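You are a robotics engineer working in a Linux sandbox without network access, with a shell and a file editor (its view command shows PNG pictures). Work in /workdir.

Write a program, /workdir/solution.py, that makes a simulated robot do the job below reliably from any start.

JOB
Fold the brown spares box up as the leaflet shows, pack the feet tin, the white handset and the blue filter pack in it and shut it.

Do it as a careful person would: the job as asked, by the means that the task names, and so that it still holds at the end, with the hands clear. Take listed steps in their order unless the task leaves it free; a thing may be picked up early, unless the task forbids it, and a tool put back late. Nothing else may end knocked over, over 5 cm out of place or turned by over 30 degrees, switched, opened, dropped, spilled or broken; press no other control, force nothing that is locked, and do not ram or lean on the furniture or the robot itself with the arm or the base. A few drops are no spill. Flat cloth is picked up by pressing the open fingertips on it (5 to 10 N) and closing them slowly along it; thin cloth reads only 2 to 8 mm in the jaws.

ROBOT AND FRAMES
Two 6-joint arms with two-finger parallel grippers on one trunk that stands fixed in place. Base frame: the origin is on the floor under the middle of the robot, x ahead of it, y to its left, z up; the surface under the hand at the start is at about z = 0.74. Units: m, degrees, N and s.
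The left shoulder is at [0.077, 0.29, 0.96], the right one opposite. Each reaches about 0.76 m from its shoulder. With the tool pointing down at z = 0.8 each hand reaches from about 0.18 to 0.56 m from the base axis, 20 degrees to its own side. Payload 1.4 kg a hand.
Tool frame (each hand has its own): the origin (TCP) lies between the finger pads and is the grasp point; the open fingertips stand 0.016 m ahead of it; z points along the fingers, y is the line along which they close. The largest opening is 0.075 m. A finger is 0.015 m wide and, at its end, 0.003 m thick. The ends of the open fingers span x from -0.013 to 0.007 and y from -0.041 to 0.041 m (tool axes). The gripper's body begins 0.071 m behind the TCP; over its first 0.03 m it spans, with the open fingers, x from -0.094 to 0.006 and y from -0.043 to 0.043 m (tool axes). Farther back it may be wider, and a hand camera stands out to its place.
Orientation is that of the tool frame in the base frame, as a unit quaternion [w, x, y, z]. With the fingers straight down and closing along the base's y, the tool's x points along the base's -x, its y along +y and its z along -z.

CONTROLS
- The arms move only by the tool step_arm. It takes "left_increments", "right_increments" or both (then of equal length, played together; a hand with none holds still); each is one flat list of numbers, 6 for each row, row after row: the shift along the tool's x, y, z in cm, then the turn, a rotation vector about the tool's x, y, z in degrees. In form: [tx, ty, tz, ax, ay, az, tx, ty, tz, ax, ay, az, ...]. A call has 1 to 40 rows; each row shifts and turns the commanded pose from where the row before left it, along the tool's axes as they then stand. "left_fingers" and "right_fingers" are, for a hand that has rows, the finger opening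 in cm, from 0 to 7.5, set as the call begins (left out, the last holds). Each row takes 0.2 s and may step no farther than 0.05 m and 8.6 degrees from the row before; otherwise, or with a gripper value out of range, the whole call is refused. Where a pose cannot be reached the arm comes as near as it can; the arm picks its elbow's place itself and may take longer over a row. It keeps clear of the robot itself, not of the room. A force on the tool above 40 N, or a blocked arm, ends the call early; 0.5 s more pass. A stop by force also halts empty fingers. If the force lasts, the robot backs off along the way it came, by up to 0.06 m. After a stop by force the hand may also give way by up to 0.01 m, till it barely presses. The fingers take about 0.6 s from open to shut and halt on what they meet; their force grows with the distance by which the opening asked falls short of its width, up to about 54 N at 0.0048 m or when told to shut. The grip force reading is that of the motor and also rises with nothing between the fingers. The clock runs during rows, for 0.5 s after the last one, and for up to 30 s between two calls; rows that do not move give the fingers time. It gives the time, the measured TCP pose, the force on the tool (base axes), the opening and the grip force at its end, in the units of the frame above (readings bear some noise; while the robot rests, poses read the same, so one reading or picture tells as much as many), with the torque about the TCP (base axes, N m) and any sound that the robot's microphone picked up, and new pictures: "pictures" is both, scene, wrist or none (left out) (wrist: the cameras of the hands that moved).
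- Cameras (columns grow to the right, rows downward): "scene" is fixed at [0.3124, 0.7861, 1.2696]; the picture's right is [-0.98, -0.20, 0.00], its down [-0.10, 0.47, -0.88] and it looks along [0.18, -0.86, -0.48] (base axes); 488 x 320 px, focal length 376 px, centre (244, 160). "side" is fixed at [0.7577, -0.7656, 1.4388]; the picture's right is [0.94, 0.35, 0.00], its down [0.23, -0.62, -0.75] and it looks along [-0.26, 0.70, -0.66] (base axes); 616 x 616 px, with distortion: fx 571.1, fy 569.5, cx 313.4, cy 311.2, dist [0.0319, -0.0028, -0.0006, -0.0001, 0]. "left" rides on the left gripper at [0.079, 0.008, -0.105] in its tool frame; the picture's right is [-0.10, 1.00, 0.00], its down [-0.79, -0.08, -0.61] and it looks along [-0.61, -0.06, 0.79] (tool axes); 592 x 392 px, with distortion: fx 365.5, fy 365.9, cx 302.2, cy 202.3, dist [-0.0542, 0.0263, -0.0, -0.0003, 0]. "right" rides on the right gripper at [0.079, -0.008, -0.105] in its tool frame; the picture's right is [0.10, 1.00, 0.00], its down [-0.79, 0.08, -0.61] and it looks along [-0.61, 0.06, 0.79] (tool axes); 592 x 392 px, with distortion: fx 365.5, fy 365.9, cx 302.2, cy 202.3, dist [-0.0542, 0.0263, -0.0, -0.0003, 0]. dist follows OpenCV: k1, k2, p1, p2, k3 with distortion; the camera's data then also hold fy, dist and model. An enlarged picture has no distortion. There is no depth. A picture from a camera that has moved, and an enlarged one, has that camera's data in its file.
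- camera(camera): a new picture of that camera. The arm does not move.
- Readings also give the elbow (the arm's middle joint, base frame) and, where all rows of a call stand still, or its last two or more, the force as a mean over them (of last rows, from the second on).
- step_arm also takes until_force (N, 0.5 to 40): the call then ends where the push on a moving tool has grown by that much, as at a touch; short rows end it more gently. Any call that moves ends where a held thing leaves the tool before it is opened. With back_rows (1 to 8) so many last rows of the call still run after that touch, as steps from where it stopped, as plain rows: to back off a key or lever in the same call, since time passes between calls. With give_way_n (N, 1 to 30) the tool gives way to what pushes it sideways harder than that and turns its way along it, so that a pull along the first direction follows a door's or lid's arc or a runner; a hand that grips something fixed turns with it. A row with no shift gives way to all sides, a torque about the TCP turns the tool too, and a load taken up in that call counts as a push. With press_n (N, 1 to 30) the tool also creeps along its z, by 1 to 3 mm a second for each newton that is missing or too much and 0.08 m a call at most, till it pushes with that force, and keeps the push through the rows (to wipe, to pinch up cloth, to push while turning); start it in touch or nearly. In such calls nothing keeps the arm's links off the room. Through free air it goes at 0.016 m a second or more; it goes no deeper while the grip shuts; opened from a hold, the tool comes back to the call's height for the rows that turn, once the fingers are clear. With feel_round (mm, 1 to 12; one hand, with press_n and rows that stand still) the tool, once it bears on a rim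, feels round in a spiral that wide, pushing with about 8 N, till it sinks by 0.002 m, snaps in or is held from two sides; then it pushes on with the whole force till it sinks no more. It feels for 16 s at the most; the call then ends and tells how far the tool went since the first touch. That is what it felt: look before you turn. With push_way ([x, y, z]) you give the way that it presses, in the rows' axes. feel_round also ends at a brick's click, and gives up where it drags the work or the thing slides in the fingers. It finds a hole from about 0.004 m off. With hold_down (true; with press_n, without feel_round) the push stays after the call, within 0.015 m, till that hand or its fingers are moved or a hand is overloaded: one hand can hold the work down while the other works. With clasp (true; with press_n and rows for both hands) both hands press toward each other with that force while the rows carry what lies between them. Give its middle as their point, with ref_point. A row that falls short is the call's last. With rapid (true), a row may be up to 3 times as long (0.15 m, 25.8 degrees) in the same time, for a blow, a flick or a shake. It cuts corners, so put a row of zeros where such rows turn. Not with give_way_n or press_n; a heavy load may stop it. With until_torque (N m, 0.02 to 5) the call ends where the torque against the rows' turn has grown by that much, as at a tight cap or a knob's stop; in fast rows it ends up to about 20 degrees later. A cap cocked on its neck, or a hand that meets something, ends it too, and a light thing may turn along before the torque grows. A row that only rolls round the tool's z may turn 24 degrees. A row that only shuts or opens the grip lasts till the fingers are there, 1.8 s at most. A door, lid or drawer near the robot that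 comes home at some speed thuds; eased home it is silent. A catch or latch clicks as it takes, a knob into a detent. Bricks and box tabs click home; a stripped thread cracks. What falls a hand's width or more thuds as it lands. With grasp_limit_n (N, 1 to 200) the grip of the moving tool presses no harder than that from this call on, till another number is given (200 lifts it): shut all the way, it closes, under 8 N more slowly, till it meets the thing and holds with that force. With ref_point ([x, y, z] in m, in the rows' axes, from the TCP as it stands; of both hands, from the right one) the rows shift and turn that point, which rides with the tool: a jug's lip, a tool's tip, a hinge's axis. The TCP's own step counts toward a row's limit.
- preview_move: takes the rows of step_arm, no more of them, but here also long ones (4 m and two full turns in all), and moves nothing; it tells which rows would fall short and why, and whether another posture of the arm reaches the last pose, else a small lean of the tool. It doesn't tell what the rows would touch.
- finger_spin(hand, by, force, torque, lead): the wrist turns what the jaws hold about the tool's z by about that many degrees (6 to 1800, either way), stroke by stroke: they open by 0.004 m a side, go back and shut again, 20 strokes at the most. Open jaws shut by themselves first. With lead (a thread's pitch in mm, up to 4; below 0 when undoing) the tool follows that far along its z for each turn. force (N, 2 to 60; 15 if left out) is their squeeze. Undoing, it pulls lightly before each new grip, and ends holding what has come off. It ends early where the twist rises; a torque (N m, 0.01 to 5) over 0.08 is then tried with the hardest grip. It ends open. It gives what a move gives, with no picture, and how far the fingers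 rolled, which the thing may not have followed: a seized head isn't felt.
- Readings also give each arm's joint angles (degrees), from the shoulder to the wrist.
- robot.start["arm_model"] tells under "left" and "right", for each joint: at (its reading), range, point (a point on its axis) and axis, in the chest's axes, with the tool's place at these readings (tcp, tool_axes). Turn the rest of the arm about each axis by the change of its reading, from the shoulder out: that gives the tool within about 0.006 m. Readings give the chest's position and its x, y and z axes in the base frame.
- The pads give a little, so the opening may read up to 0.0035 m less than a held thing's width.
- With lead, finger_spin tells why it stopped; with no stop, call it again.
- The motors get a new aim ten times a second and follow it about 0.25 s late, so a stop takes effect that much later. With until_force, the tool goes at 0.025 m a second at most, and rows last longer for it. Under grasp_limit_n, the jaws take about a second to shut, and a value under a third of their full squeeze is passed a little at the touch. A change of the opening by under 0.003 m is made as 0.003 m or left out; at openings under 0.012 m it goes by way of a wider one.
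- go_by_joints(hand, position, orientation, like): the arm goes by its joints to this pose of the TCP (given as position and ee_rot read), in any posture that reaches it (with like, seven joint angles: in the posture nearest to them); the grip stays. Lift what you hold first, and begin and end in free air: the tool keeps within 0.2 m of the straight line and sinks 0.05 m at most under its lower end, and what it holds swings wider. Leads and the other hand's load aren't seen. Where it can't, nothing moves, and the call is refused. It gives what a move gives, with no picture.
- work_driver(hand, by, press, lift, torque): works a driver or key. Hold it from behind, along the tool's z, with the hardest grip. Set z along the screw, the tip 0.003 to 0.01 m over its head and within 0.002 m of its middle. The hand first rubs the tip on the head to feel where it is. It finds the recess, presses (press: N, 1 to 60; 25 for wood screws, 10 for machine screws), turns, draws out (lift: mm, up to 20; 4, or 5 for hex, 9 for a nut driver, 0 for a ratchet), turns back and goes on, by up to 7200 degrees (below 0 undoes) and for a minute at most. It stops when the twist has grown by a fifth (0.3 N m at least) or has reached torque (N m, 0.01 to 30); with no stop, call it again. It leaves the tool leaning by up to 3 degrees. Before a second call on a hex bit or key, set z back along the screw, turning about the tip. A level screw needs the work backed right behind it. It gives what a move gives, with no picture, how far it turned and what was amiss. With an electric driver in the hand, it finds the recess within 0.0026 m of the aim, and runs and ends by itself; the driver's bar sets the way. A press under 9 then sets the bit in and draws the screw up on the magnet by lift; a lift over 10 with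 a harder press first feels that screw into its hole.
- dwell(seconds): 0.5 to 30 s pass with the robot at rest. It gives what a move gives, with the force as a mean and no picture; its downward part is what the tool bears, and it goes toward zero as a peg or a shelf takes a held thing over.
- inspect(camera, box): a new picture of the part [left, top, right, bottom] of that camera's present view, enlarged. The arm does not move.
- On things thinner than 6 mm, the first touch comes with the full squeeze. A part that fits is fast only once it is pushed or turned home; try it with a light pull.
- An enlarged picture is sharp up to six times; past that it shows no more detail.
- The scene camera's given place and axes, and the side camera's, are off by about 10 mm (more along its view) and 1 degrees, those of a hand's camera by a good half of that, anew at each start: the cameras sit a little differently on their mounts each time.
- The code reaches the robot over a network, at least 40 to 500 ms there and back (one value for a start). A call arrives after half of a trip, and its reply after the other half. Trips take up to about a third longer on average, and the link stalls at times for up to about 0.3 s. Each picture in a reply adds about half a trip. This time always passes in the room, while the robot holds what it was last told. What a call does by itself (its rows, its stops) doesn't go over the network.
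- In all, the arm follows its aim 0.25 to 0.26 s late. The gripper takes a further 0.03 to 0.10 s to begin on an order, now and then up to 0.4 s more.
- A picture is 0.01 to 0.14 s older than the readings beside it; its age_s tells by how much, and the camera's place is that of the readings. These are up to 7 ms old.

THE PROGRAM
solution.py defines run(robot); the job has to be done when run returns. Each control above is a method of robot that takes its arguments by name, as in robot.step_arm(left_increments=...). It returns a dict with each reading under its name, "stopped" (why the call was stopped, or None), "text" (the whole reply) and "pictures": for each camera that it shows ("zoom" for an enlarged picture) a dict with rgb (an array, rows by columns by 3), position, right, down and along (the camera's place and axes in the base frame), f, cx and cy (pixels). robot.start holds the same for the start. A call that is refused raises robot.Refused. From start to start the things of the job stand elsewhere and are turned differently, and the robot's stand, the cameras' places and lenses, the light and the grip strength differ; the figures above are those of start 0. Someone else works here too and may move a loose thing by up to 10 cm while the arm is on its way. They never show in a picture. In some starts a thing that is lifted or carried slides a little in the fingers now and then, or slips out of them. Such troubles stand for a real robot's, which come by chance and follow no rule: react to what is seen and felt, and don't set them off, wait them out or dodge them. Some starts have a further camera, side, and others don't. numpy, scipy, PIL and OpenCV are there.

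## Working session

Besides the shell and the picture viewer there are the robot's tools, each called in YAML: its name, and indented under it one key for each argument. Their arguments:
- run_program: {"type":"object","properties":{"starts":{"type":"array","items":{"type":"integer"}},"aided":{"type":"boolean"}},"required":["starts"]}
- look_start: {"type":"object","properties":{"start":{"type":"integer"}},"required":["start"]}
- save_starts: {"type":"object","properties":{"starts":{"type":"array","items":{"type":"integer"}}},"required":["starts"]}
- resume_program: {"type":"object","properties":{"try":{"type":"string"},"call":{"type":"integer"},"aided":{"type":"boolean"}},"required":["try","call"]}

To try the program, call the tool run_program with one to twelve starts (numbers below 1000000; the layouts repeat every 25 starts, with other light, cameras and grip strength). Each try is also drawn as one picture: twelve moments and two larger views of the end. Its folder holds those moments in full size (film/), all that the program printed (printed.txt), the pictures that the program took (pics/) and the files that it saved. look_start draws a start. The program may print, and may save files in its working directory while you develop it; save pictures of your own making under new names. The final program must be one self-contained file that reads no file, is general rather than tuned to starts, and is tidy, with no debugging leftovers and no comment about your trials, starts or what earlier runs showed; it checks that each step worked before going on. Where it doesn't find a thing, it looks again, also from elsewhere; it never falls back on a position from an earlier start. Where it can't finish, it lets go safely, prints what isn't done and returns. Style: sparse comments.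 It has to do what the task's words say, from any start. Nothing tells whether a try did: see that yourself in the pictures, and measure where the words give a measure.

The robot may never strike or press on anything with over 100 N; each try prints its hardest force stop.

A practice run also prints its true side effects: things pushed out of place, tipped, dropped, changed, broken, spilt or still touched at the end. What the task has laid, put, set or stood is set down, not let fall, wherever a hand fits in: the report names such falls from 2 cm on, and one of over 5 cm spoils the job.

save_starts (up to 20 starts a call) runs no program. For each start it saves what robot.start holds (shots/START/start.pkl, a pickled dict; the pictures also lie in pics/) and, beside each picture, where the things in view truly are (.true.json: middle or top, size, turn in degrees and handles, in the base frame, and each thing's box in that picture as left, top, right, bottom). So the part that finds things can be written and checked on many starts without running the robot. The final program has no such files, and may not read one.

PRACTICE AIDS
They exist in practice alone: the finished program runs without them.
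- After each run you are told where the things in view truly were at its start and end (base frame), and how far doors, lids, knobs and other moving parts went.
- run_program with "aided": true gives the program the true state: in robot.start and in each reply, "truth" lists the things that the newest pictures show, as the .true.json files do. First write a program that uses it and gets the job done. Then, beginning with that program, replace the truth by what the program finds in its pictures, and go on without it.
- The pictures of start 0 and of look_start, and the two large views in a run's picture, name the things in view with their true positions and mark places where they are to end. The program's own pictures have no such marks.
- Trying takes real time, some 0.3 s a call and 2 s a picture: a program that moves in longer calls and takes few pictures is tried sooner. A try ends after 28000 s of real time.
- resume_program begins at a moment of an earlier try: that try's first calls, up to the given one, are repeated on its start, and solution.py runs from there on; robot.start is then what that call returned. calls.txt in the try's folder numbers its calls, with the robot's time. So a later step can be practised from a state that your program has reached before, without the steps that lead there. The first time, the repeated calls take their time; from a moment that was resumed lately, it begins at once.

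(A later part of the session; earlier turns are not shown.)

```bash
cd /workdir && ls && wc -l src/*.py exp/*.py tools/*
```

```text
__pycache__
exp
pics
runs
shots
solution.py
src
start0
tools
view
  184 src/10_kin.py
  128 src/20_motion.py
   74 src/30_plan.py
   15 exp/b1.py
   13 exp/base0.py
   25 exp/dev.py
   20 exp/e1.py
   44 exp/e2.py
  122 exp/e3.py
   47 exp/kin.py
    2 tools/build.sh
   23 tools/cam.py
   34 tools/colfit.py
   45 tools/colfit2.py
    2 tools/last.sh
   10 tools/lib.py
   15 tools/mont.py
   45 tools/pnp0.py
   40 tools/pnp1.py
   25 tools/pnp2.py
    4 tools/resume.py
  917 total
```

```bash
cd /workdir && cat src/10_kin.py src/20_motion.py src/30_plan.py
```

```text
import cv2
import numpy as np
from scipy.spatial.distance import cdist
from scipy.spatial.transform import Rotation

TABLE = 0.74
HANDS = {"left": 1, "right": -1}
UP = np.array([0.0, 0.0, 1.0])


class Failed(Exception):
    """A step that could not be done."""


def vec(*values):
    return np.array(values, float)


def unit(v):
    return np.asarray(v, float) / (np.linalg.norm(v) + 1e-12)


def cross(a, b):
    return vec(a[1] * b[2] - a[2] * b[1], a[2] * b[0] - a[0] * b[2], a[0] * b[1] - a[1] * b[0])


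def wrap(degrees, period=360.0):
    return (degrees + period / 2) % period - period / 2


def rot(axis, angle):
    c, s = np.cos(angle), np.sin(angle)
    i, j = (axis + 1) % 3, (axis + 2) % 3
    R = np.eye(3)
    R[i, i] = R[j, j] = c
    R[j, i], R[i, j] = s, -s
    return R


def exp_rot(w):
    return cv2.Rodrigues(np.array(w, float))[0]


def log_rot(R):
    return Rotation.from_matrix(R).as_rotvec()


def between(a, b, t):
    """The pose a fraction t of the way from pose a to pose b."""
    return a[0] + (b[0] - a[0]) * t, a[1] @ exp_rot(log_rot(a[1].T @ b[1]) * t)


def raised(pose, height):
    return pose[0] + UP * height, pose[1]


# ---------------------------------------------------------------- arm model
# Poses are (point, axes); the point is the middle between the fingertips.

TIP = vec(0.001, 0.0, 0.016)
JOINT_LOW = np.radians([-140, -88, 16, -88, -88, -118])
JOINT_HIGH = np.radians([140, 118, 175, 88, 88, 118])
JOINT_AXES = (2, 1, 1, 1, 2, 0)
LINKS = np.array([[0.02, 0, 0], [0, 0, 0.264], [0.245, 0, 0.06], [0.0741, 0, 0], [0, 0, 0],
                  [0.1663 + TIP[2], 0, -0.044 - TIP[0]]])
FLANGE = np.array([[0, 0, 1.0], [0, 1, 0], [-1, 0, 0]])


def arm_base(hand):
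    return vec(0.06, 0.3 * HANDS[hand], 0.96)


def chain(hand, q):
    """Joint points, joint axes and the tool's pose."""
    p, R, points, axes = arm_base(hand), np.eye(3), [], []
    for axis, angle, link in zip(JOINT_AXES, q - vec(0, 0, np.pi / 2, 0, 0, 0), LINKS):
        points.append(p)
        axes.append(R[:, axis])
        R = R @ rot(axis, angle)
        p = p + R @ link
    return np.array(points), np.array(axes), p, R @ FLANGE


def solve_joints(hand, p, R):
    """Closed-form inverse of chain; out of reach shows as an elbow below its limit."""
    wrist = p - R @ (TIP + (0.044, 0, 0.1663)) - arm_base(hand)
    turn = np.arctan2(wrist[1], wrist[0])
    local = rot(2, -turn) @ R @ FLANGE.T
    swing = np.arcsin(np.clip(local[1, 0], -1, 1))
    pitch = np.arctan2(-local[2, 0], local[0, 0])
    rest = rot(2, -swing) @ rot(1, -pitch) @ local
    r = np.hypot(wrist[0], wrist[1]) - LINKS[0, 0] - LINKS[3, 0] * np.cos(pitch)
    z = wrist[2] + LINKS[3, 0] * np.sin(pitch)
    upper, fore = LINKS[1, 2], np.linalg.norm(LINKS[2])
    c = (r * r + z * z - upper ** 2 - fore ** 2) / (2 * upper * fore)
    bend = np.arccos(np.clip(c, -1, 1)) - 3 * max(c - 1, 0)
    shoulder = np.arctan2(r, z) - np.arctan2(fore * np.sin(bend), upper + fore * np.cos(bend))
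    elbow = bend + np.arctan2(LINKS[2, 2], LINKS[2, 0])
    return vec(turn, shoulder, elbow, pitch - shoulder - elbow + np.pi / 2, swing,
               np.arctan2(rest[2, 1], rest[1, 1]))


def gravity_load(hand, q):
    P, A, _, R = chain(hand, q)
    masses = ((1.2, (P[1] + P[2]) / 2), (0.85, (P[2] + P[3]) / 2), (0.8, P[4]),
              (0.6, P[4] + 0.06 * R[:, 2]))
    load = np.zeros(6)
    for j in range(1, 5):
        lever = sum(m * (c - P[j]) for m, c in masses[j - 1:])
        load[j] = 9.81 * (A[j, 1] * lever[0] - A[j, 0] * lever[1])
    return load


def friction_band(hand, q):
    """How far each joint trails its command while it moves."""
    return np.radians(vec(0.35, 0.2 + 0.16 * abs(gravity_load(hand, q)[1]), 0.95, 1.2, 0.92, 0.97))


# Calibration: joint offsets, base shift, base tilt, camera shift, camera turn, sag, play.
ARM_SIGMA = np.r_[np.radians([1, 1, 1, 4, 4, 4]), [0.015] * 3, [0.012] * 2, [0.006] * 3,
                  [0.011] * 3, 0.5, 0.4]
SAG = np.radians([0, 0.05, 0.06, 0.45, 0.4, 0])
PLAY = np.radians([0.17, 0.1, 0.02, 0.06, 0.12, 0.06])


def true_pose(hand, q, cal, way=0.0):
    """The tool's pose for motor angles q; way is the direction each joint last moved in."""
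    load = gravity_load(hand, q) - vec(0, 9, 4.5, 0, 0, 0)
    _, _, p, R = chain(hand, q + cal[:6] + SAG * (1 + cal[17]) * load - PLAY * (1 + cal[18]) * way)
    tilt, centre = exp_rot((cal[9], cal[10], 0)), vec(0.35, 0.1 * HANDS[hand], 0.8)
    return centre + tilt @ (p - centre) + cal[6:9], tilt @ R


def motor_joints(hand, pose, cal):
    p, R = pose
    for _ in range(5):
        q = solve_joints(hand, p, R) - cal[:6]
        if q[2] + cal[2] < JOINT_LOW[2]:
            break
        got_p, got_R = true_pose(hand, q, cal)
        if np.linalg.norm(pose[0] - got_p) < 1e-4:
            break
        p, R = p + pose[0] - got_p, pose[1] @ got_R.T @ R
    return q


def joint_margin(q):
    room = np.minimum(q - JOINT_LOW, JOINT_HIGH - q)
    room[2] = (room[2] - 0.1) / 2
    return np.degrees(room.min())


def tool_axes(heading, lean=0.0, toward=0.0):
    """Fingers down with their flared side toward heading, then leant to point toward a bearing."""
    t = np.radians(toward)
    return (exp_rot(np.radians(lean) * vec(np.sin(t), -np.cos(t), 0))
            @ rot(2, np.radians(heading)) @ np.diag([-1.0, 1, -1]))


class Frame:
    """Level axes on the table, in mm and degrees; they may be mirrored."""

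    def __init__(self, origin, ex, ey):
        self.origin, self.axes = origin, np.column_stack([ex, ey, UP])
        self.mirror = np.sign(cross(ex, ey)[2])

    def at(self, x, y, z=0.0):
        return self.origin + self.axes @ (x, y, z) / 1000

    def local(self, point):
        return 1000 * (point - self.origin) @ self.axes

    def sub(self, x, y, ex, ey):
        return Frame(self.at(x, y), self.axes[:, :2] @ ex, self.axes[:, :2] @ ey)

    def pose(self, x, y, z, heading, lean_x=0.0, lean_y=0.0, aside=0.0, push=(0, 0, 0)):
        """Flared side toward heading, fingers pointing along x and y by the leans.

        With aside, the tool's middle lies that far from the point along the closing line, toward x.
        """
        heading, lean_x, lean_y = np.radians([heading, lean_x, lean_y])
        R = self.axes @ rot(1, -lean_x) @ rot(0, lean_y) @ rot(2, heading) * (-1, self.mirror, -1)
        shift = -np.sign(np.sin(heading)) * self.mirror * aside / 1000 * R[:, 1]
        return self.at(x, y, z) + shift, R, self.axes @ push


# ---------------------------------------------------------------- motion

class Arms:
    """Moves both tools along true paths, leading each joint by its friction."""

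    def __init__(self, robot):
        self.robot = robot
        self.reading = robot.start
        self.cal = {h: np.zeros(len(ARM_SIGMA)) for h in HANDS}
        self.command = {h: self.read_pose(h) for h in HANDS}
        self.way = {h: np.zeros(6) for h in HANDS}
        self.goal = {h: None for h in HANDS}
        self.aimed = {h: self.joints(h) for h in HANDS}
        self.leading = {h: np.zeros(6) for h in HANDS}

    def read_pose(self, hand):
        return chain(hand, self.joints(hand))[2:]

    def joints(self, hand):
        """The joint readings, refined by the finer position reading."""
        a = self.reading[hand + "_joint angles"]
        side = HANDS[hand]
        q = np.radians([-side * a[0], a[1], a[3], a[4], side * (a[5] - 90), -side * a[6]])
        points, axes, p, R = chain(hand, q)
        J = np.cross(axes, p - points)
        return q + J @ np.linalg.solve(J.T @ J, self.reading[hand + "_position"] + R @ TIP - p)

    def pose(self, hand):
        return true_pose(hand, self.joints(hand), self.cal[hand], self.way[hand])

    def opening(self, hand):
        return 1000 * self.reading[hand + "_gripper_width"]

    def margin(self, hand, pose):
        return joint_margin(motor_joints(hand, pose, self.cal[hand]))

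    def send(self, commands, **options):
        """Plays equally long lists of commanded poses, split to fit the limits of a row."""
        rows = {h: [] for h in commands}
        ends = []
        last = {h: self.command[h] for h in commands}
        for i in range(len(next(iter(commands.values())))):
            parts = int(max(max(np.linalg.norm(c[i][0] - last[h][0]) / 0.045,
                                np.linalg.norm(log_rot(last[h][1].T @ c[i][1])) / 0.145)
                            for h, c in commands.items())) + 1
            first = dict(last)
            for k in range(1, parts + 1):
                for h, c in commands.items():
                    (p0, R0), (p, R) = last[h], between(first[h], c[i], k / parts)
                    shift = R0.T @ (p - R @ TIP - p0 + R0 @ TIP)
                    rows[h].append(np.r_[100 * shift, np.degrees(log_rot(R0.T @ R))])
                    last[h] = (p, R)
                ends.append(dict(last))
        for i in range(0, len(ends), 40):
            before = {h: self.joints(h) for h in HANDS}
            call = {h + "_increments": np.ravel(r[i:i + 40]).tolist() for h, r in rows.items()}
            check = self.robot.preview_move(**call)["text"]
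            if "fall short" in check:
                raise Failed(check)
            self.reading = self.robot.step_arm(**call, **options)
            self.command.update(ends[min(i + 40, len(ends)) - 1])
            for h in HANDS:
                self.way[h] = np.clip(self.way[h] + (self.joints(h) - before[h]) / PLAY, -1, 1)
                trail = solve_joints(h, *self.command[h]) - self.joints(h)
                sliding = np.abs(trail) > 0.6 * friction_band(h, self.joints(h))
                moved = np.abs(self.joints(h) - before[h]) > 0.003
                self.way[h] = np.where(sliding & moved, np.sign(trail), self.way[h])
            if self.reading["stopped"]:
                print("STOP", self.reading["stopped"])
                self.command.update({h: self.read_pose(h) for h in commands})
                return False
        return True

    def lead(self, hand, pose, push):
        """The command that makes the soft joints reach a pose and push with a force."""
        q = motor_joints(hand, pose, self.cal[hand])
        if joint_margin(q) < -2:
            raise Failed(f"a pose of the {hand} hand is out of reach {pose[0]} {np.degrees(q)}")
        moving = np.abs(q - self.aimed[hand]) > 0.001
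        self.leading[hand] = np.where(moving, np.sign(q - self.aimed[hand]), self.leading[hand])
        self.aimed[hand] = np.where(moving, q, self.aimed[hand])
        points, axes, p, _ = chain(hand, q)
        aim = (q + self.leading[hand] * (0.85 * friction_band(hand, q) + PLAY) - DROOP
               + np.cross(axes, p - points) @ push / STIFFNESS)
        return chain(hand, np.clip(aim, JOINT_LOW + 0.03, JOINT_HIGH - 0.03))[2:]

    def travel(self, goals, **options):
        """Goes through free air by the joints, so that no wrist turns past its limit."""
        paths = {}
        for h, goal in goals.items():
            start = (self.goal[h] or self.pose(h))[:2]
            q0, q1 = (motor_joints(h, pose[:2], self.cal[h]) for pose in (start, goal))
            paths[h] = []
            for t in (0.2, 0.4, 0.6, 0.8):
                paths[h].append(true_pose(h, q0 + t * (q1 - q0), self.cal[h]))
            paths[h].append(goal)
        return self.move(paths, step=0.04, turn=8, **options)

    def bear(self, hand, push, pose=None, **options):
        """Pushes from where the hand stands, or from a pose close by."""
        self.goal[hand] = (*(pose or self.pose(hand))[:2], push)
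        self.aimed[hand] = motor_joints(hand, self.goal[hand][:2], self.cal[hand])
        self.leading[hand] = np.zeros(6)
        return self.move({hand: [self.goal[hand]]}, **options)

    def move(self, paths, step=0.03, turn=6.0, rest=1, fingers=None, **options):
        """Moves each hand through its waypoints (point, axes[, push]); the hands share the legs."""
        legs = max(len(w) for w in paths.values())
        commands = {h: [] for h in paths}
        for i in range(legs):
            last = {h: self.goal[h] or (*self.pose(h), np.zeros(3)) for h in paths}
            to = {h: (*w[min(i, len(w) - 1)], np.zeros(3))[:3] for h, w in paths.items()}
            n = int(max(max(np.linalg.norm(to[h][0] - last[h][0]) / step,
                            np.degrees(np.linalg.norm(log_rot(last[h][1].T @ to[h][1]))) / turn)
                        for h in paths)) + 1
            for h in paths:
                for t in np.arange(1, n + 1) / n:
                    push = last[h][2] + t * (to[h][2] - last[h][2])
                    commands[h].append(self.lead(h, between(last[h], to[h], t), push))
            self.goal.update(to)
        options.update({h + "_fingers": w / 10 for h, w in (fingers or {}).items()})
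        return self.send({h: c + c[-1:] * rest for h, c in commands.items()}, **options)


STIFFNESS = vec(75, 75, 75, 20, 11, 11)
DROOP = np.radians([0, 0.12, 0.25, 0, 0, 0])


# ---------------------------------------------------------------- choosing postures

HAND_BALLS = np.array([[-10, 35, -12, 6], [-10, -35, -12, 6], [40, 38, -76, 6], [40, -38, -76, 6],
                       [-92, 20, -77, 12], [-92, -20, -77, 12], [-48, 0, -135, 36],
                       [87, 0, -135, 18], [-45, 0, -182, 36]]) / 1000
BALL_RADII = np.r_[HAND_BALLS[:, 3], 0.035, 0.052, 0.04]


def arm_room(hand, poses, opening, cal):
    """For many poses at once: the joints' margin in degrees, and balls that cover the arm."""
    p, R = np.array([w[0] for w in poses]) - cal[6:9], np.array([w[1] for w in poses])
    wrist = p - R @ (TIP + (0.044, 0, 0.1663))
    reach = wrist - arm_base(hand)
    span = np.hypot(reach[:, 0], reach[:, 1])
    out = reach * (1, 1, 0) / span[:, None]
    side = np.cross(UP, out)
    swing = np.arcsin(np.clip((R[:, :, 2] * side).sum(1), -1, 1))
    pitch = np.arctan2(-R[:, 2, 2], (R[:, :, 2] * out).sum(1))
    along = np.cos(pitch)[:, None] * out - np.sin(pitch)[:, None] * UP
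    back = np.cross(along, side)
    roll = np.arctan2((R[:, :, 1] * back).sum(1), -(R[:, :, 0] * back).sum(1))
    r = span - LINKS[0, 0] - LINKS[3, 0] * np.cos(pitch)
    z = reach[:, 2] + LINKS[3, 0] * np.sin(pitch)
    upper, fore = LINKS[1, 2], np.linalg.norm(LINKS[2])
    c = (r * r + z * z - upper ** 2 - fore ** 2) / (2 * upper * fore)
    bend = np.arccos(np.clip(c, -1, 1)) - 3 * np.maximum(c - 1, 0)
    shoulder = np.arctan2(r, z) - np.arctan2(fore * np.sin(bend), upper + fore * np.cos(bend))
    elbow = bend + np.arctan2(LINKS[2, 2], LINKS[2, 0])
    q = np.c_[0 * r, shoulder, elbow, pitch - shoulder - elbow + np.pi / 2, swing, roll] - cal[:6]
    room = np.minimum(q - JOINT_LOW, JOINT_HIGH - q)
    room[:, 2] = (room[:, 2] - 0.1) / 2
    local = HAND_BALLS[:, :3] + np.sign(HAND_BALLS[:, 1:2]) * vec(0, opening / 2000, 0)
    knuckle = wrist - 0.068 * along
    forearm = np.sin(shoulder + bend)[:, None] * out + np.cos(shoulder + bend)[:, None] * UP
    balls = np.concatenate([p[:, None] + local @ R.transpose(0, 2, 1),
                            np.stack([wrist + 0.068 * back, knuckle, knuckle - 0.12 * forearm], 1)], 1)
    return np.degrees(room.min(1)), balls


def tightness(arms, moves):
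    """The least room, in mm, that the hands' (poses, opening) leave; a degree counts as 2.5 mm."""
    room, covers = [], []
    for hand, (poses, opening) in moves.items():
        margin, balls = arm_room(hand, poses, opening, arms.cal[hand])
        outside = np.maximum(np.maximum(balls - (0.162, 0.47, 0.88), (-1, -0.47, 0.76) - balls), 0)
        room += [2.5 * margin.min(), 1000 * (np.linalg.norm(outside, axis=2) - BALL_RADII).min() - 8,
                 1000 * (balls[:, 6:, 2] - BALL_RADII[6:] - TABLE).min() - 35]
        covers.append(balls.reshape(-1, 3))
    if len(covers) == 2:
        a, b = [np.resize(BALL_RADII, len(c)) for c in covers]
        room.append(1000 * (cdist(*covers) - a[:, None] - b).min() - 10)
    return min(room)


def choose(arms, make, ranges, enough=25.0):
    """Picks values, each from (low, liked, high, cost of straying), that leave the arms room."""
    low, liked, high, weight = np.array(ranges, float).T
    rng = np.random.default_rng(0)

    def worth(x):
        stray = (x - liked) / np.maximum(high - liked, liked - low).clip(1e-6)
        return min(tightness(arms, make(*x)), enough) - weight @ stray ** 2

    tried = [(worth(x), x) for x in [liked, *rng.uniform(low, high, (60, len(low)))]]
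    for spread in (0.25, 0.18, 0.12, 0.08, 0.05):
        tried = sorted(tried, key=lambda t: -t[0])[:5]
        for _, x in tried * 8:
            x = np.clip(x + spread * (high - low) * rng.normal(size=len(x)) * (rng.random(len(x)) < 0.6),
                        low, high)
            tried.append((worth(x), x))
    best = max(tried, key=lambda t: t[0])[1]
    return best, tightness(arms, make(*best))
```

```bash
cd /workdir && cat exp/e3.py exp/b1.py exp/dev.py tools/build.sh tools/resume.py tools/lib.py tools/last.sh
```

```text
P=dict(pictures='scene')
class Job:
    def __init__(s,robot):
        s.R=Log(robot);s.arms=A=Arms(s.R)
        A.cal['left'][:11]=np.r_[np.radians([-.4,-.35,-.14,.6,1.1,-3.3]),.0018,.0043,-.003,.0042,.0063]
        A.cal['right'][:11]=np.r_[np.radians([.2,1.18,-1.19,-4.9,-1.6,2.6]),-.0239,.0009,.0054,-.001,-.0048]
        s.front,s.back='left','right';s.marks={};s.n0=0
        if 'STATE' in globals():
            m=pickle.loads(STATE);s.n0=m['call'];A.__dict__.update(m['arms']);s.R.T=m['T']
        s.sync()
    def ang(s,k): return s.R.T['brown spares box '+{v:n for n,v in SHORT.items()}[k]]['now']
    def mark(s,name):
        s.marks[name]=pickle.dumps(dict(call=s.n0+len(s.R.log)-1,T=s.R.T,arms={k:v for k,v in s.arms.__dict__.items() if k not in('robot','reading')}))
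        pickle.dump(s.marks,open('marks.pkl','wb'))
    def sync(s):
        b=s.R.T['brown spares box'];Rb=rot(2,np.radians(b['yaw']))
        s.box=Frame(vec(*b['centre'][:2],.74),Rb[:,0],Rb[:,1])
    def sh(s,t,h=None,F=None):
        A=s.arms;x=[]
        if h: x=[F.local(A.pose(h)[0]),'w%.0f'%A.opening(h),np.array(A.reading[h+'_force'])@F.axes]
        print(len(s.R.log)-1,t,*x,s.R.state())
    def park(s,hands=HANDS):
        s.arms.travel({k:(vec(.36,.3*HANDS[k],.9),tool_axes(0)) for k in hands},**P);s.sync()
    def drag(s,to,yaw1):
        A=s.arms;B=s.box;yaw=np.arctan2(*B.axes[1::-1,0]);d=np.radians(wrap(yaw1-np.degrees(yaw)))
        def at(t,z,N=0):
            Rb=rot(2,yaw+d*t);F=Frame(B.origin+(vec(*to,.74)-B.origin)*t,Rb[:,0],Rb[:,1])
            return {'left':F.pose(50,-30,z,180,push=(0,0,-N)),'right':F.pose(50,220,z,180,push=(0,0,-N))}
        go=lambda L,**k:A.move({h:[x[h] for x in L] for h in HANDS},**k)
        go([at(0,60),at(0,12)],fingers={h:40 for h in HANDS});go([at(0,1),at(0,1,7)],step=.004)
        go([at(t,2,7) for t in (.33,.66,1)]+[at(1,2),at(1,50)],step=.008,**P);s.sync();s.sh('dragged')
    def lift(s,h,F,L,span,top,back=14,grip=17):
        A=s.arms;w=min(75,L+8+back)
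        def make(y,pitch,flip): return {h:([F.pose(-back,y,3,np.sign(flip+1e-9)*90,r,pitch,w/2) for r in (-2,top)],w)}
        (y,pitch,flip),room=choose(A,make,[span,(-20,0,20,10),(-1,0,1,0)]);H=np.sign(flip+1e-9)*90
        print('lift',y,pitch,H,room)
        at=lambda b,r,w,N=0:F.pose(*b,H,r,pitch,w/2,(0,0,-N))
        def inner():
            p,T=A.pose(h);return F.local(p-np.sign(T[:,1]@F.axes[:,0])*T[:,1]*A.opening(h)/2000)
        z=6*abs(np.sin(np.radians(pitch)))
        A.travel({h:at((-back,y,90),-2,w)},fingers={h:w})
        for k,r1 in enumerate((25,top)):
            A.move({h:[at((-back,y,14),-2,w)]})
            A.move({h:[at((-back,y,z+1),-2,w)]},step=.004)
            A.bear(h,-20*UP);b=inner()
            A.bear(h,-20*UP,at(b,-2,L-b[0]),rest=2,fingers={h:0},grasp_limit_n=grip);b=inner()
            A.move({h:[at(b,r,L-b[0],25) for r in np.linspace(-2,r1,6)]},turn=8,**P);s.sh('roll',h,F)
            b=inner();A.move({h:[at(b,r1,A.opening(h),8)]},rest=0)
            A.move({h:[at(b+(0,0,3),r1,w),at(b+(0,0,6),r1/2,w)]},fingers={h:w},rest=0)
        A.move({h:[at((-back,y,90),0,w)]},**P);s.sh('up')
    def hold(s,h,pose):
        A=s.arms
        A.move({h:[raised(pose,.012)]},step=.02,rest=0);A.move({h:[pose]},step=.005);A.bear(h,-18*UP)
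    def release(s,h):
        A=s.arms;p=A.pose(h);A.move({h:[p,raised(p,.01),raised(p,.09)]},**P)
    def over(s,h,F,L,width,span,spot,top=175,a0=20):
        A=s.arms;o='left' if h=='right' else 'right';r=L-11
        def path(y,pitch,H,l0,l1,angles):
            out=[]
            for a in angles:
                t=np.radians(a);f=width*.85/r;tt=max(t,1.57)
                out.append(F.pose(r*np.cos(t)+4*np.sin(t),y,2+r*np.sin(t)-4*np.cos(t),H,l0+(l1-l0)*np.clip((a-30)/120,0,1),pitch,push=(-f*np.sin(tt),0,f*np.cos(tt))))
            return out
        def make(y,pitch,H,l0,l1,u,v,hh,lu,lv):
            return {h:([F.pose(L+14,y,6,H,l0,pitch)]+path(y,pitch,H,l0,l1,(90,top)),0),o:([s.box.pose(u,v,2,hh,lu,lv)],0)}
        sg=1 if o==s.front else -1
        x,room=choose(A,make,[span[:4],(-30,0,30,3),(span[4]-25,span[4],span[4]+25,5),(-30,-20,15,8),(-10,20,40,3),*spot,(60,180,300,0),(-30,0,10,2),(-35,sg*10,35,2)])
        print('over',x,room);y,pitch,H,l0,l1=x[:5]
        A.travel({o:raised(make(*x)[o][0][0],.09),h:F.pose(L+14,y,80,H,l0,pitch)},fingers={h:0,o:0},grasp_limit_n=200)
        s.hold(o,make(*x)[o][0][0])
        z=5+6*abs(np.sin(np.radians(pitch)))
        A.move({h:[F.pose(L+14,y,20,H,l0,pitch),F.pose(L+10,y,z,H,l0,pitch),F.pose(L-6,y,z,H,l0,pitch)]},step=.008,**P)
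        for an in ((20,30,45,60),np.linspace(75,top,6)):
            A.move({h:path(*x[:5],an)},step=.006,**P);s.sh(an[-1],h,F)
        for k in range(2):
            p=F.local(A.pose(h)[0]);t=np.arctan2(p[2],p[0]);rr=np.hypot(p[0],p[2]);t=min(t+.25,np.radians(top))
            A.move({h:[F.pose(rr*np.cos(t),p[1],rr*np.sin(t),H,l1,pitch,push=(-7*np.sin(t),0,9*np.cos(t)))]},step=.004,**P);s.sh('more',h,F)
        A.move({h:[w[:2] for w in path(*x[:5],(120,80))]+[F.pose(20,y,80,H,0,pitch)]},**P);s.sh('free')
        s.release(o)
    def ear(s,k,e,top):
        A=s.arms;h,o=(s.front,s.back)[::-e];F=s.box.sub(k*86.5,e*83.2,(-k,0),(0,e));r=36 if e>0 else 42
        turn=.75 if k>0 else 0
        lean=np.radians(90-s.ang('sR' if k>0 else 'sL'))
        def path(H,lx,ly,angles):
            out=[]
            for a in angles:
                t=np.radians(a);f=.9*(a>0)
                out.append(F.pose(r*np.sin(t)-7*np.cos(t),r*np.cos(t)+7*np.sin(t),22,H-turn*a,lx,ly,push=(f*np.cos(t),-f*np.sin(t),0)))
            return out
        def make(H,lx,ly,u,v,hh,lu,lv):
            return {h:(path(H,lx,ly,(-25,60,top)),0),o:([s.box.pose(u,-e*v,2,hh,lu,lv)],0)}
        x,room=choose(A,make,[(25,60,75,2) if k>0 else (-210,-180,-160,2),(-25,0,25,5),(-30,-15,15,5),(-40,0,40,1),(20,45,50,3),(60,180,300,0),(-30,0,10,2),(-35,e*10,35,2)])
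        print('ear',x,room)
        first=F.pose(-14-45*np.sin(lean),r,22,x[0]+10*turn,*x[1:3]);H=make(*x)[o][0][0]
        A.travel({o:raised(H,.09),h:raised(first,.06)},fingers={h:0,o:0});s.hold(o,H)
        A.move({h:[first]},step=.015,**P)
        for an in ((0,20,40,60),(80,100,120,135,top)):
            A.move({h:path(*x[:3],an)},step=.008,**P);s.sh(an[-1],h,F)
        b=[w[:2] for w in path(*x[:3],(120,90,60))]
        A.move({h:b+[raised(b[-1],.06)]},**P);s.sh('free');s.release(o);s.sync()
    def wall(s):
        A=s.arms;h,o=s.front,s.back;F=s.box.sub(0,-86.5,(0,-1),(-1,0))
        D=lambda a:vec(np.cos(np.radians(a)),np.sin(np.radians(a)))
        def at(a,f,lean,w,push=0,r=31):
            b=45.1*D(a)+6.7*D(a+f/2)+r*D(a+f)+1.5*D(a+f-90)+(0,1.5);n=push*D(a+f+90)
            return F.pose(b[0],0,max(b[1],6),90,lean,0,w/2,(n[0],0,n[1]))
        def make(u,v,hh,lu,lv):
            return {h:([at(60,80,-50,42),at(90,180,0,11)],42),o:([s.box.pose(u,v,2,hh,lu,lv)],0)}
        x,room=choose(A,make,[(-20,0,20,1),(20,35,45,3),(150,200,260,0),(-30,0,10,2),(-35,-20,0,2)]);print('wall',x,room)
        H=make(*x)[o][0][0];first=F.pose(108,0,8,90,0,0,21)
        A.travel({o:raised(H,.09),h:raised(first,.08)},fingers={h:42,o:0},grasp_limit_n=200);s.hold(o,H)
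        A.move({h:[first]},step=.015,**P);s.sh('down',h,F)
        for W,w in (([F.pose(86,0,8,90,0,0,21),at(10,35,-20,42,1),at(28,42,-40,42,1.5)],42),([at(55,42,-45,42,1.5),at(88,42,-45,42,2)],42),([at(92,70,-38,42,3),at(92,100,-22,42,3)],42),([at(92,120,-10,34,3),at(92,140,0,30,3)],30),([at(90,180,0,11)],0)):
            A.move({h:W},step=.008,fingers={h:w},rest=2,**P);s.sh('w',h,F)
            s.R.inspect(camera='side',box=[170,170,370,370])
        print([k for k in A.reading if k not in s.R.start])
        A.move({h:[at(90,180,0,11)]},fingers={h:35},rest=2);s.release(h);s.release(o);s.sh('done');s.sync()
def run(robot):
    J=Job(robot)
    try: body(J)
    except Exception: print(traceback.format_exc()[-500:])
    finally: J.R.save()
def body(J):
    J.drag((.39,.04),-184);J.park()
    side=lambda k:J.box.sub(k*86.5,0,(k,0),(0,1))
    J.lift('left',side(1),45,(-50,0,70,3),35);J.sync()
    J.lift('left',side(-1),45,(-50,0,70,3),38);J.sync()
    J.mark('lifted')
    for k in (1,-1):
        J.over('left',side(k),45,170,(-70,-30,0,3,90),[(-20,0,20,1),(30,45,65,3)],top=145);J.sync()
    J.mark('sides')
    for e in (-1,1):
        for k in (1,-1): J.ear(k,e,155)
    J.park();J.mark('ears')
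    J.lift('left',J.box.sub(0,-131.6,(0,-1),(-1,0)),51.6,(-15,0,15,3),35,back=15);J.sync()
    J.mark('prewall');J.wall()
    J.park();J.mark('wall');J.R.inspect(camera='side',box=[130,170,400,440])


import pickle, traceback, builtins
_out=open('out.txt','w')
def print(*a): builtins.print(*a,file=_out,flush=True)
np.set_printoptions(precision=1, suppress=True, linewidth=200)
SHORT = {'right side':'sR','left side':'sL','right front ear':'feR','left front ear':'feL','right back ear':'beR','left back ear':'beL','front wall':'fw','wall top':'wt','inner wall':'iw','back wall':'bw','lid':'lid','right lid wing':'wR','left lid wing':'wL','lid flap':'fl'}
class Log:
    def __init__(s,robot):
        s._r=robot; s.start=robot.start; s.Refused=robot.Refused; s.T={}; s.log=[('start',{},s.strip(robot.start))]
    def strip(s,r):
        s.T.update({t['name']:t for t in r.get('truth',[])}); s.fresh={t['name'] for t in r.get('truth',[])}
        return {k:v for k,v in r.items() if k!='pictures'}
    def __getattr__(s,n):
        def f(**k):
            r=getattr(s._r,n)(**k); s.log.append((n,k,s.strip(r)))
            for key in r:
                if 'sound' in key or 'heard' in key: print('   [%d]'%(len(s.log)-1),key,r[key])
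            return r
        return f
    def save(s): pickle.dump(s.log,open('log.pkl','wb'))
    def state(s):
        b=s.T.get('brown spares box')
        if not b: return ''
        return f"box {b['centre']} {b['yaw']} t{b['tilt']} "+' '.join(f"{v}{'' if 'brown spares box '+k in s.fresh else '?'}={s.T['brown spares box '+k]['now']:.0f}" for k,v in SHORT.items() if 'brown spares box '+k in s.T and abs(s.T['brown spares box '+k]['now'])>1)
#!/bin/bash
cd /workdir; cat src/[0-8]*.py exp/dev.py - > solution.py; python3 -m py_compile solution.py
import sys,glob,pickle
d=sorted(glob.glob(f'/workdir/runs/{sys.argv[1]}*'))[-1]
m=pickle.load(open(d+'/marks.pkl','rb'))[sys.argv[2]]
print('STATE=',repr(m));print(d.split('/')[-1],'call',pickle.loads(m)['call'],file=sys.stderr)
import sys,glob,pickle,json
sys.path.insert(0,'/workdir/tools')
for _f in sorted(glob.glob('/workdir/src/[0-8]*.py')): exec(compile(open(_f).read(),_f,'exec'))
np.set_printoptions(precision=2,suppress=True,linewidth=200)
from mont import mont
from cam import load,truth
def q2R(q): return Rotation.from_quat([q[1],q[2],q[3],q[0]]).as_matrix()
def rdir(n): return sorted(glob.glob(f'/workdir/runs/{n}*'))[-1]
def getlog(n): return pickle.load(open(rdir(n)+'/log.pkl','rb'))
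def rpose(r,h): R=q2R(r[h+'_ee_rot']);return np.array(r[h+'_position'])+R@TIP,R
#!/bin/bash
d=$(ls -d /workdir/runs/${3}*/ | sort -V | tail -1); echo $d; sed -E 's/wL\??=[0-9]( |$)//; s/, 0.74[12]\]/]/; s/ t0//' $d/out.txt | tail -${1:-70} | cut -c1-${2:-220}
```

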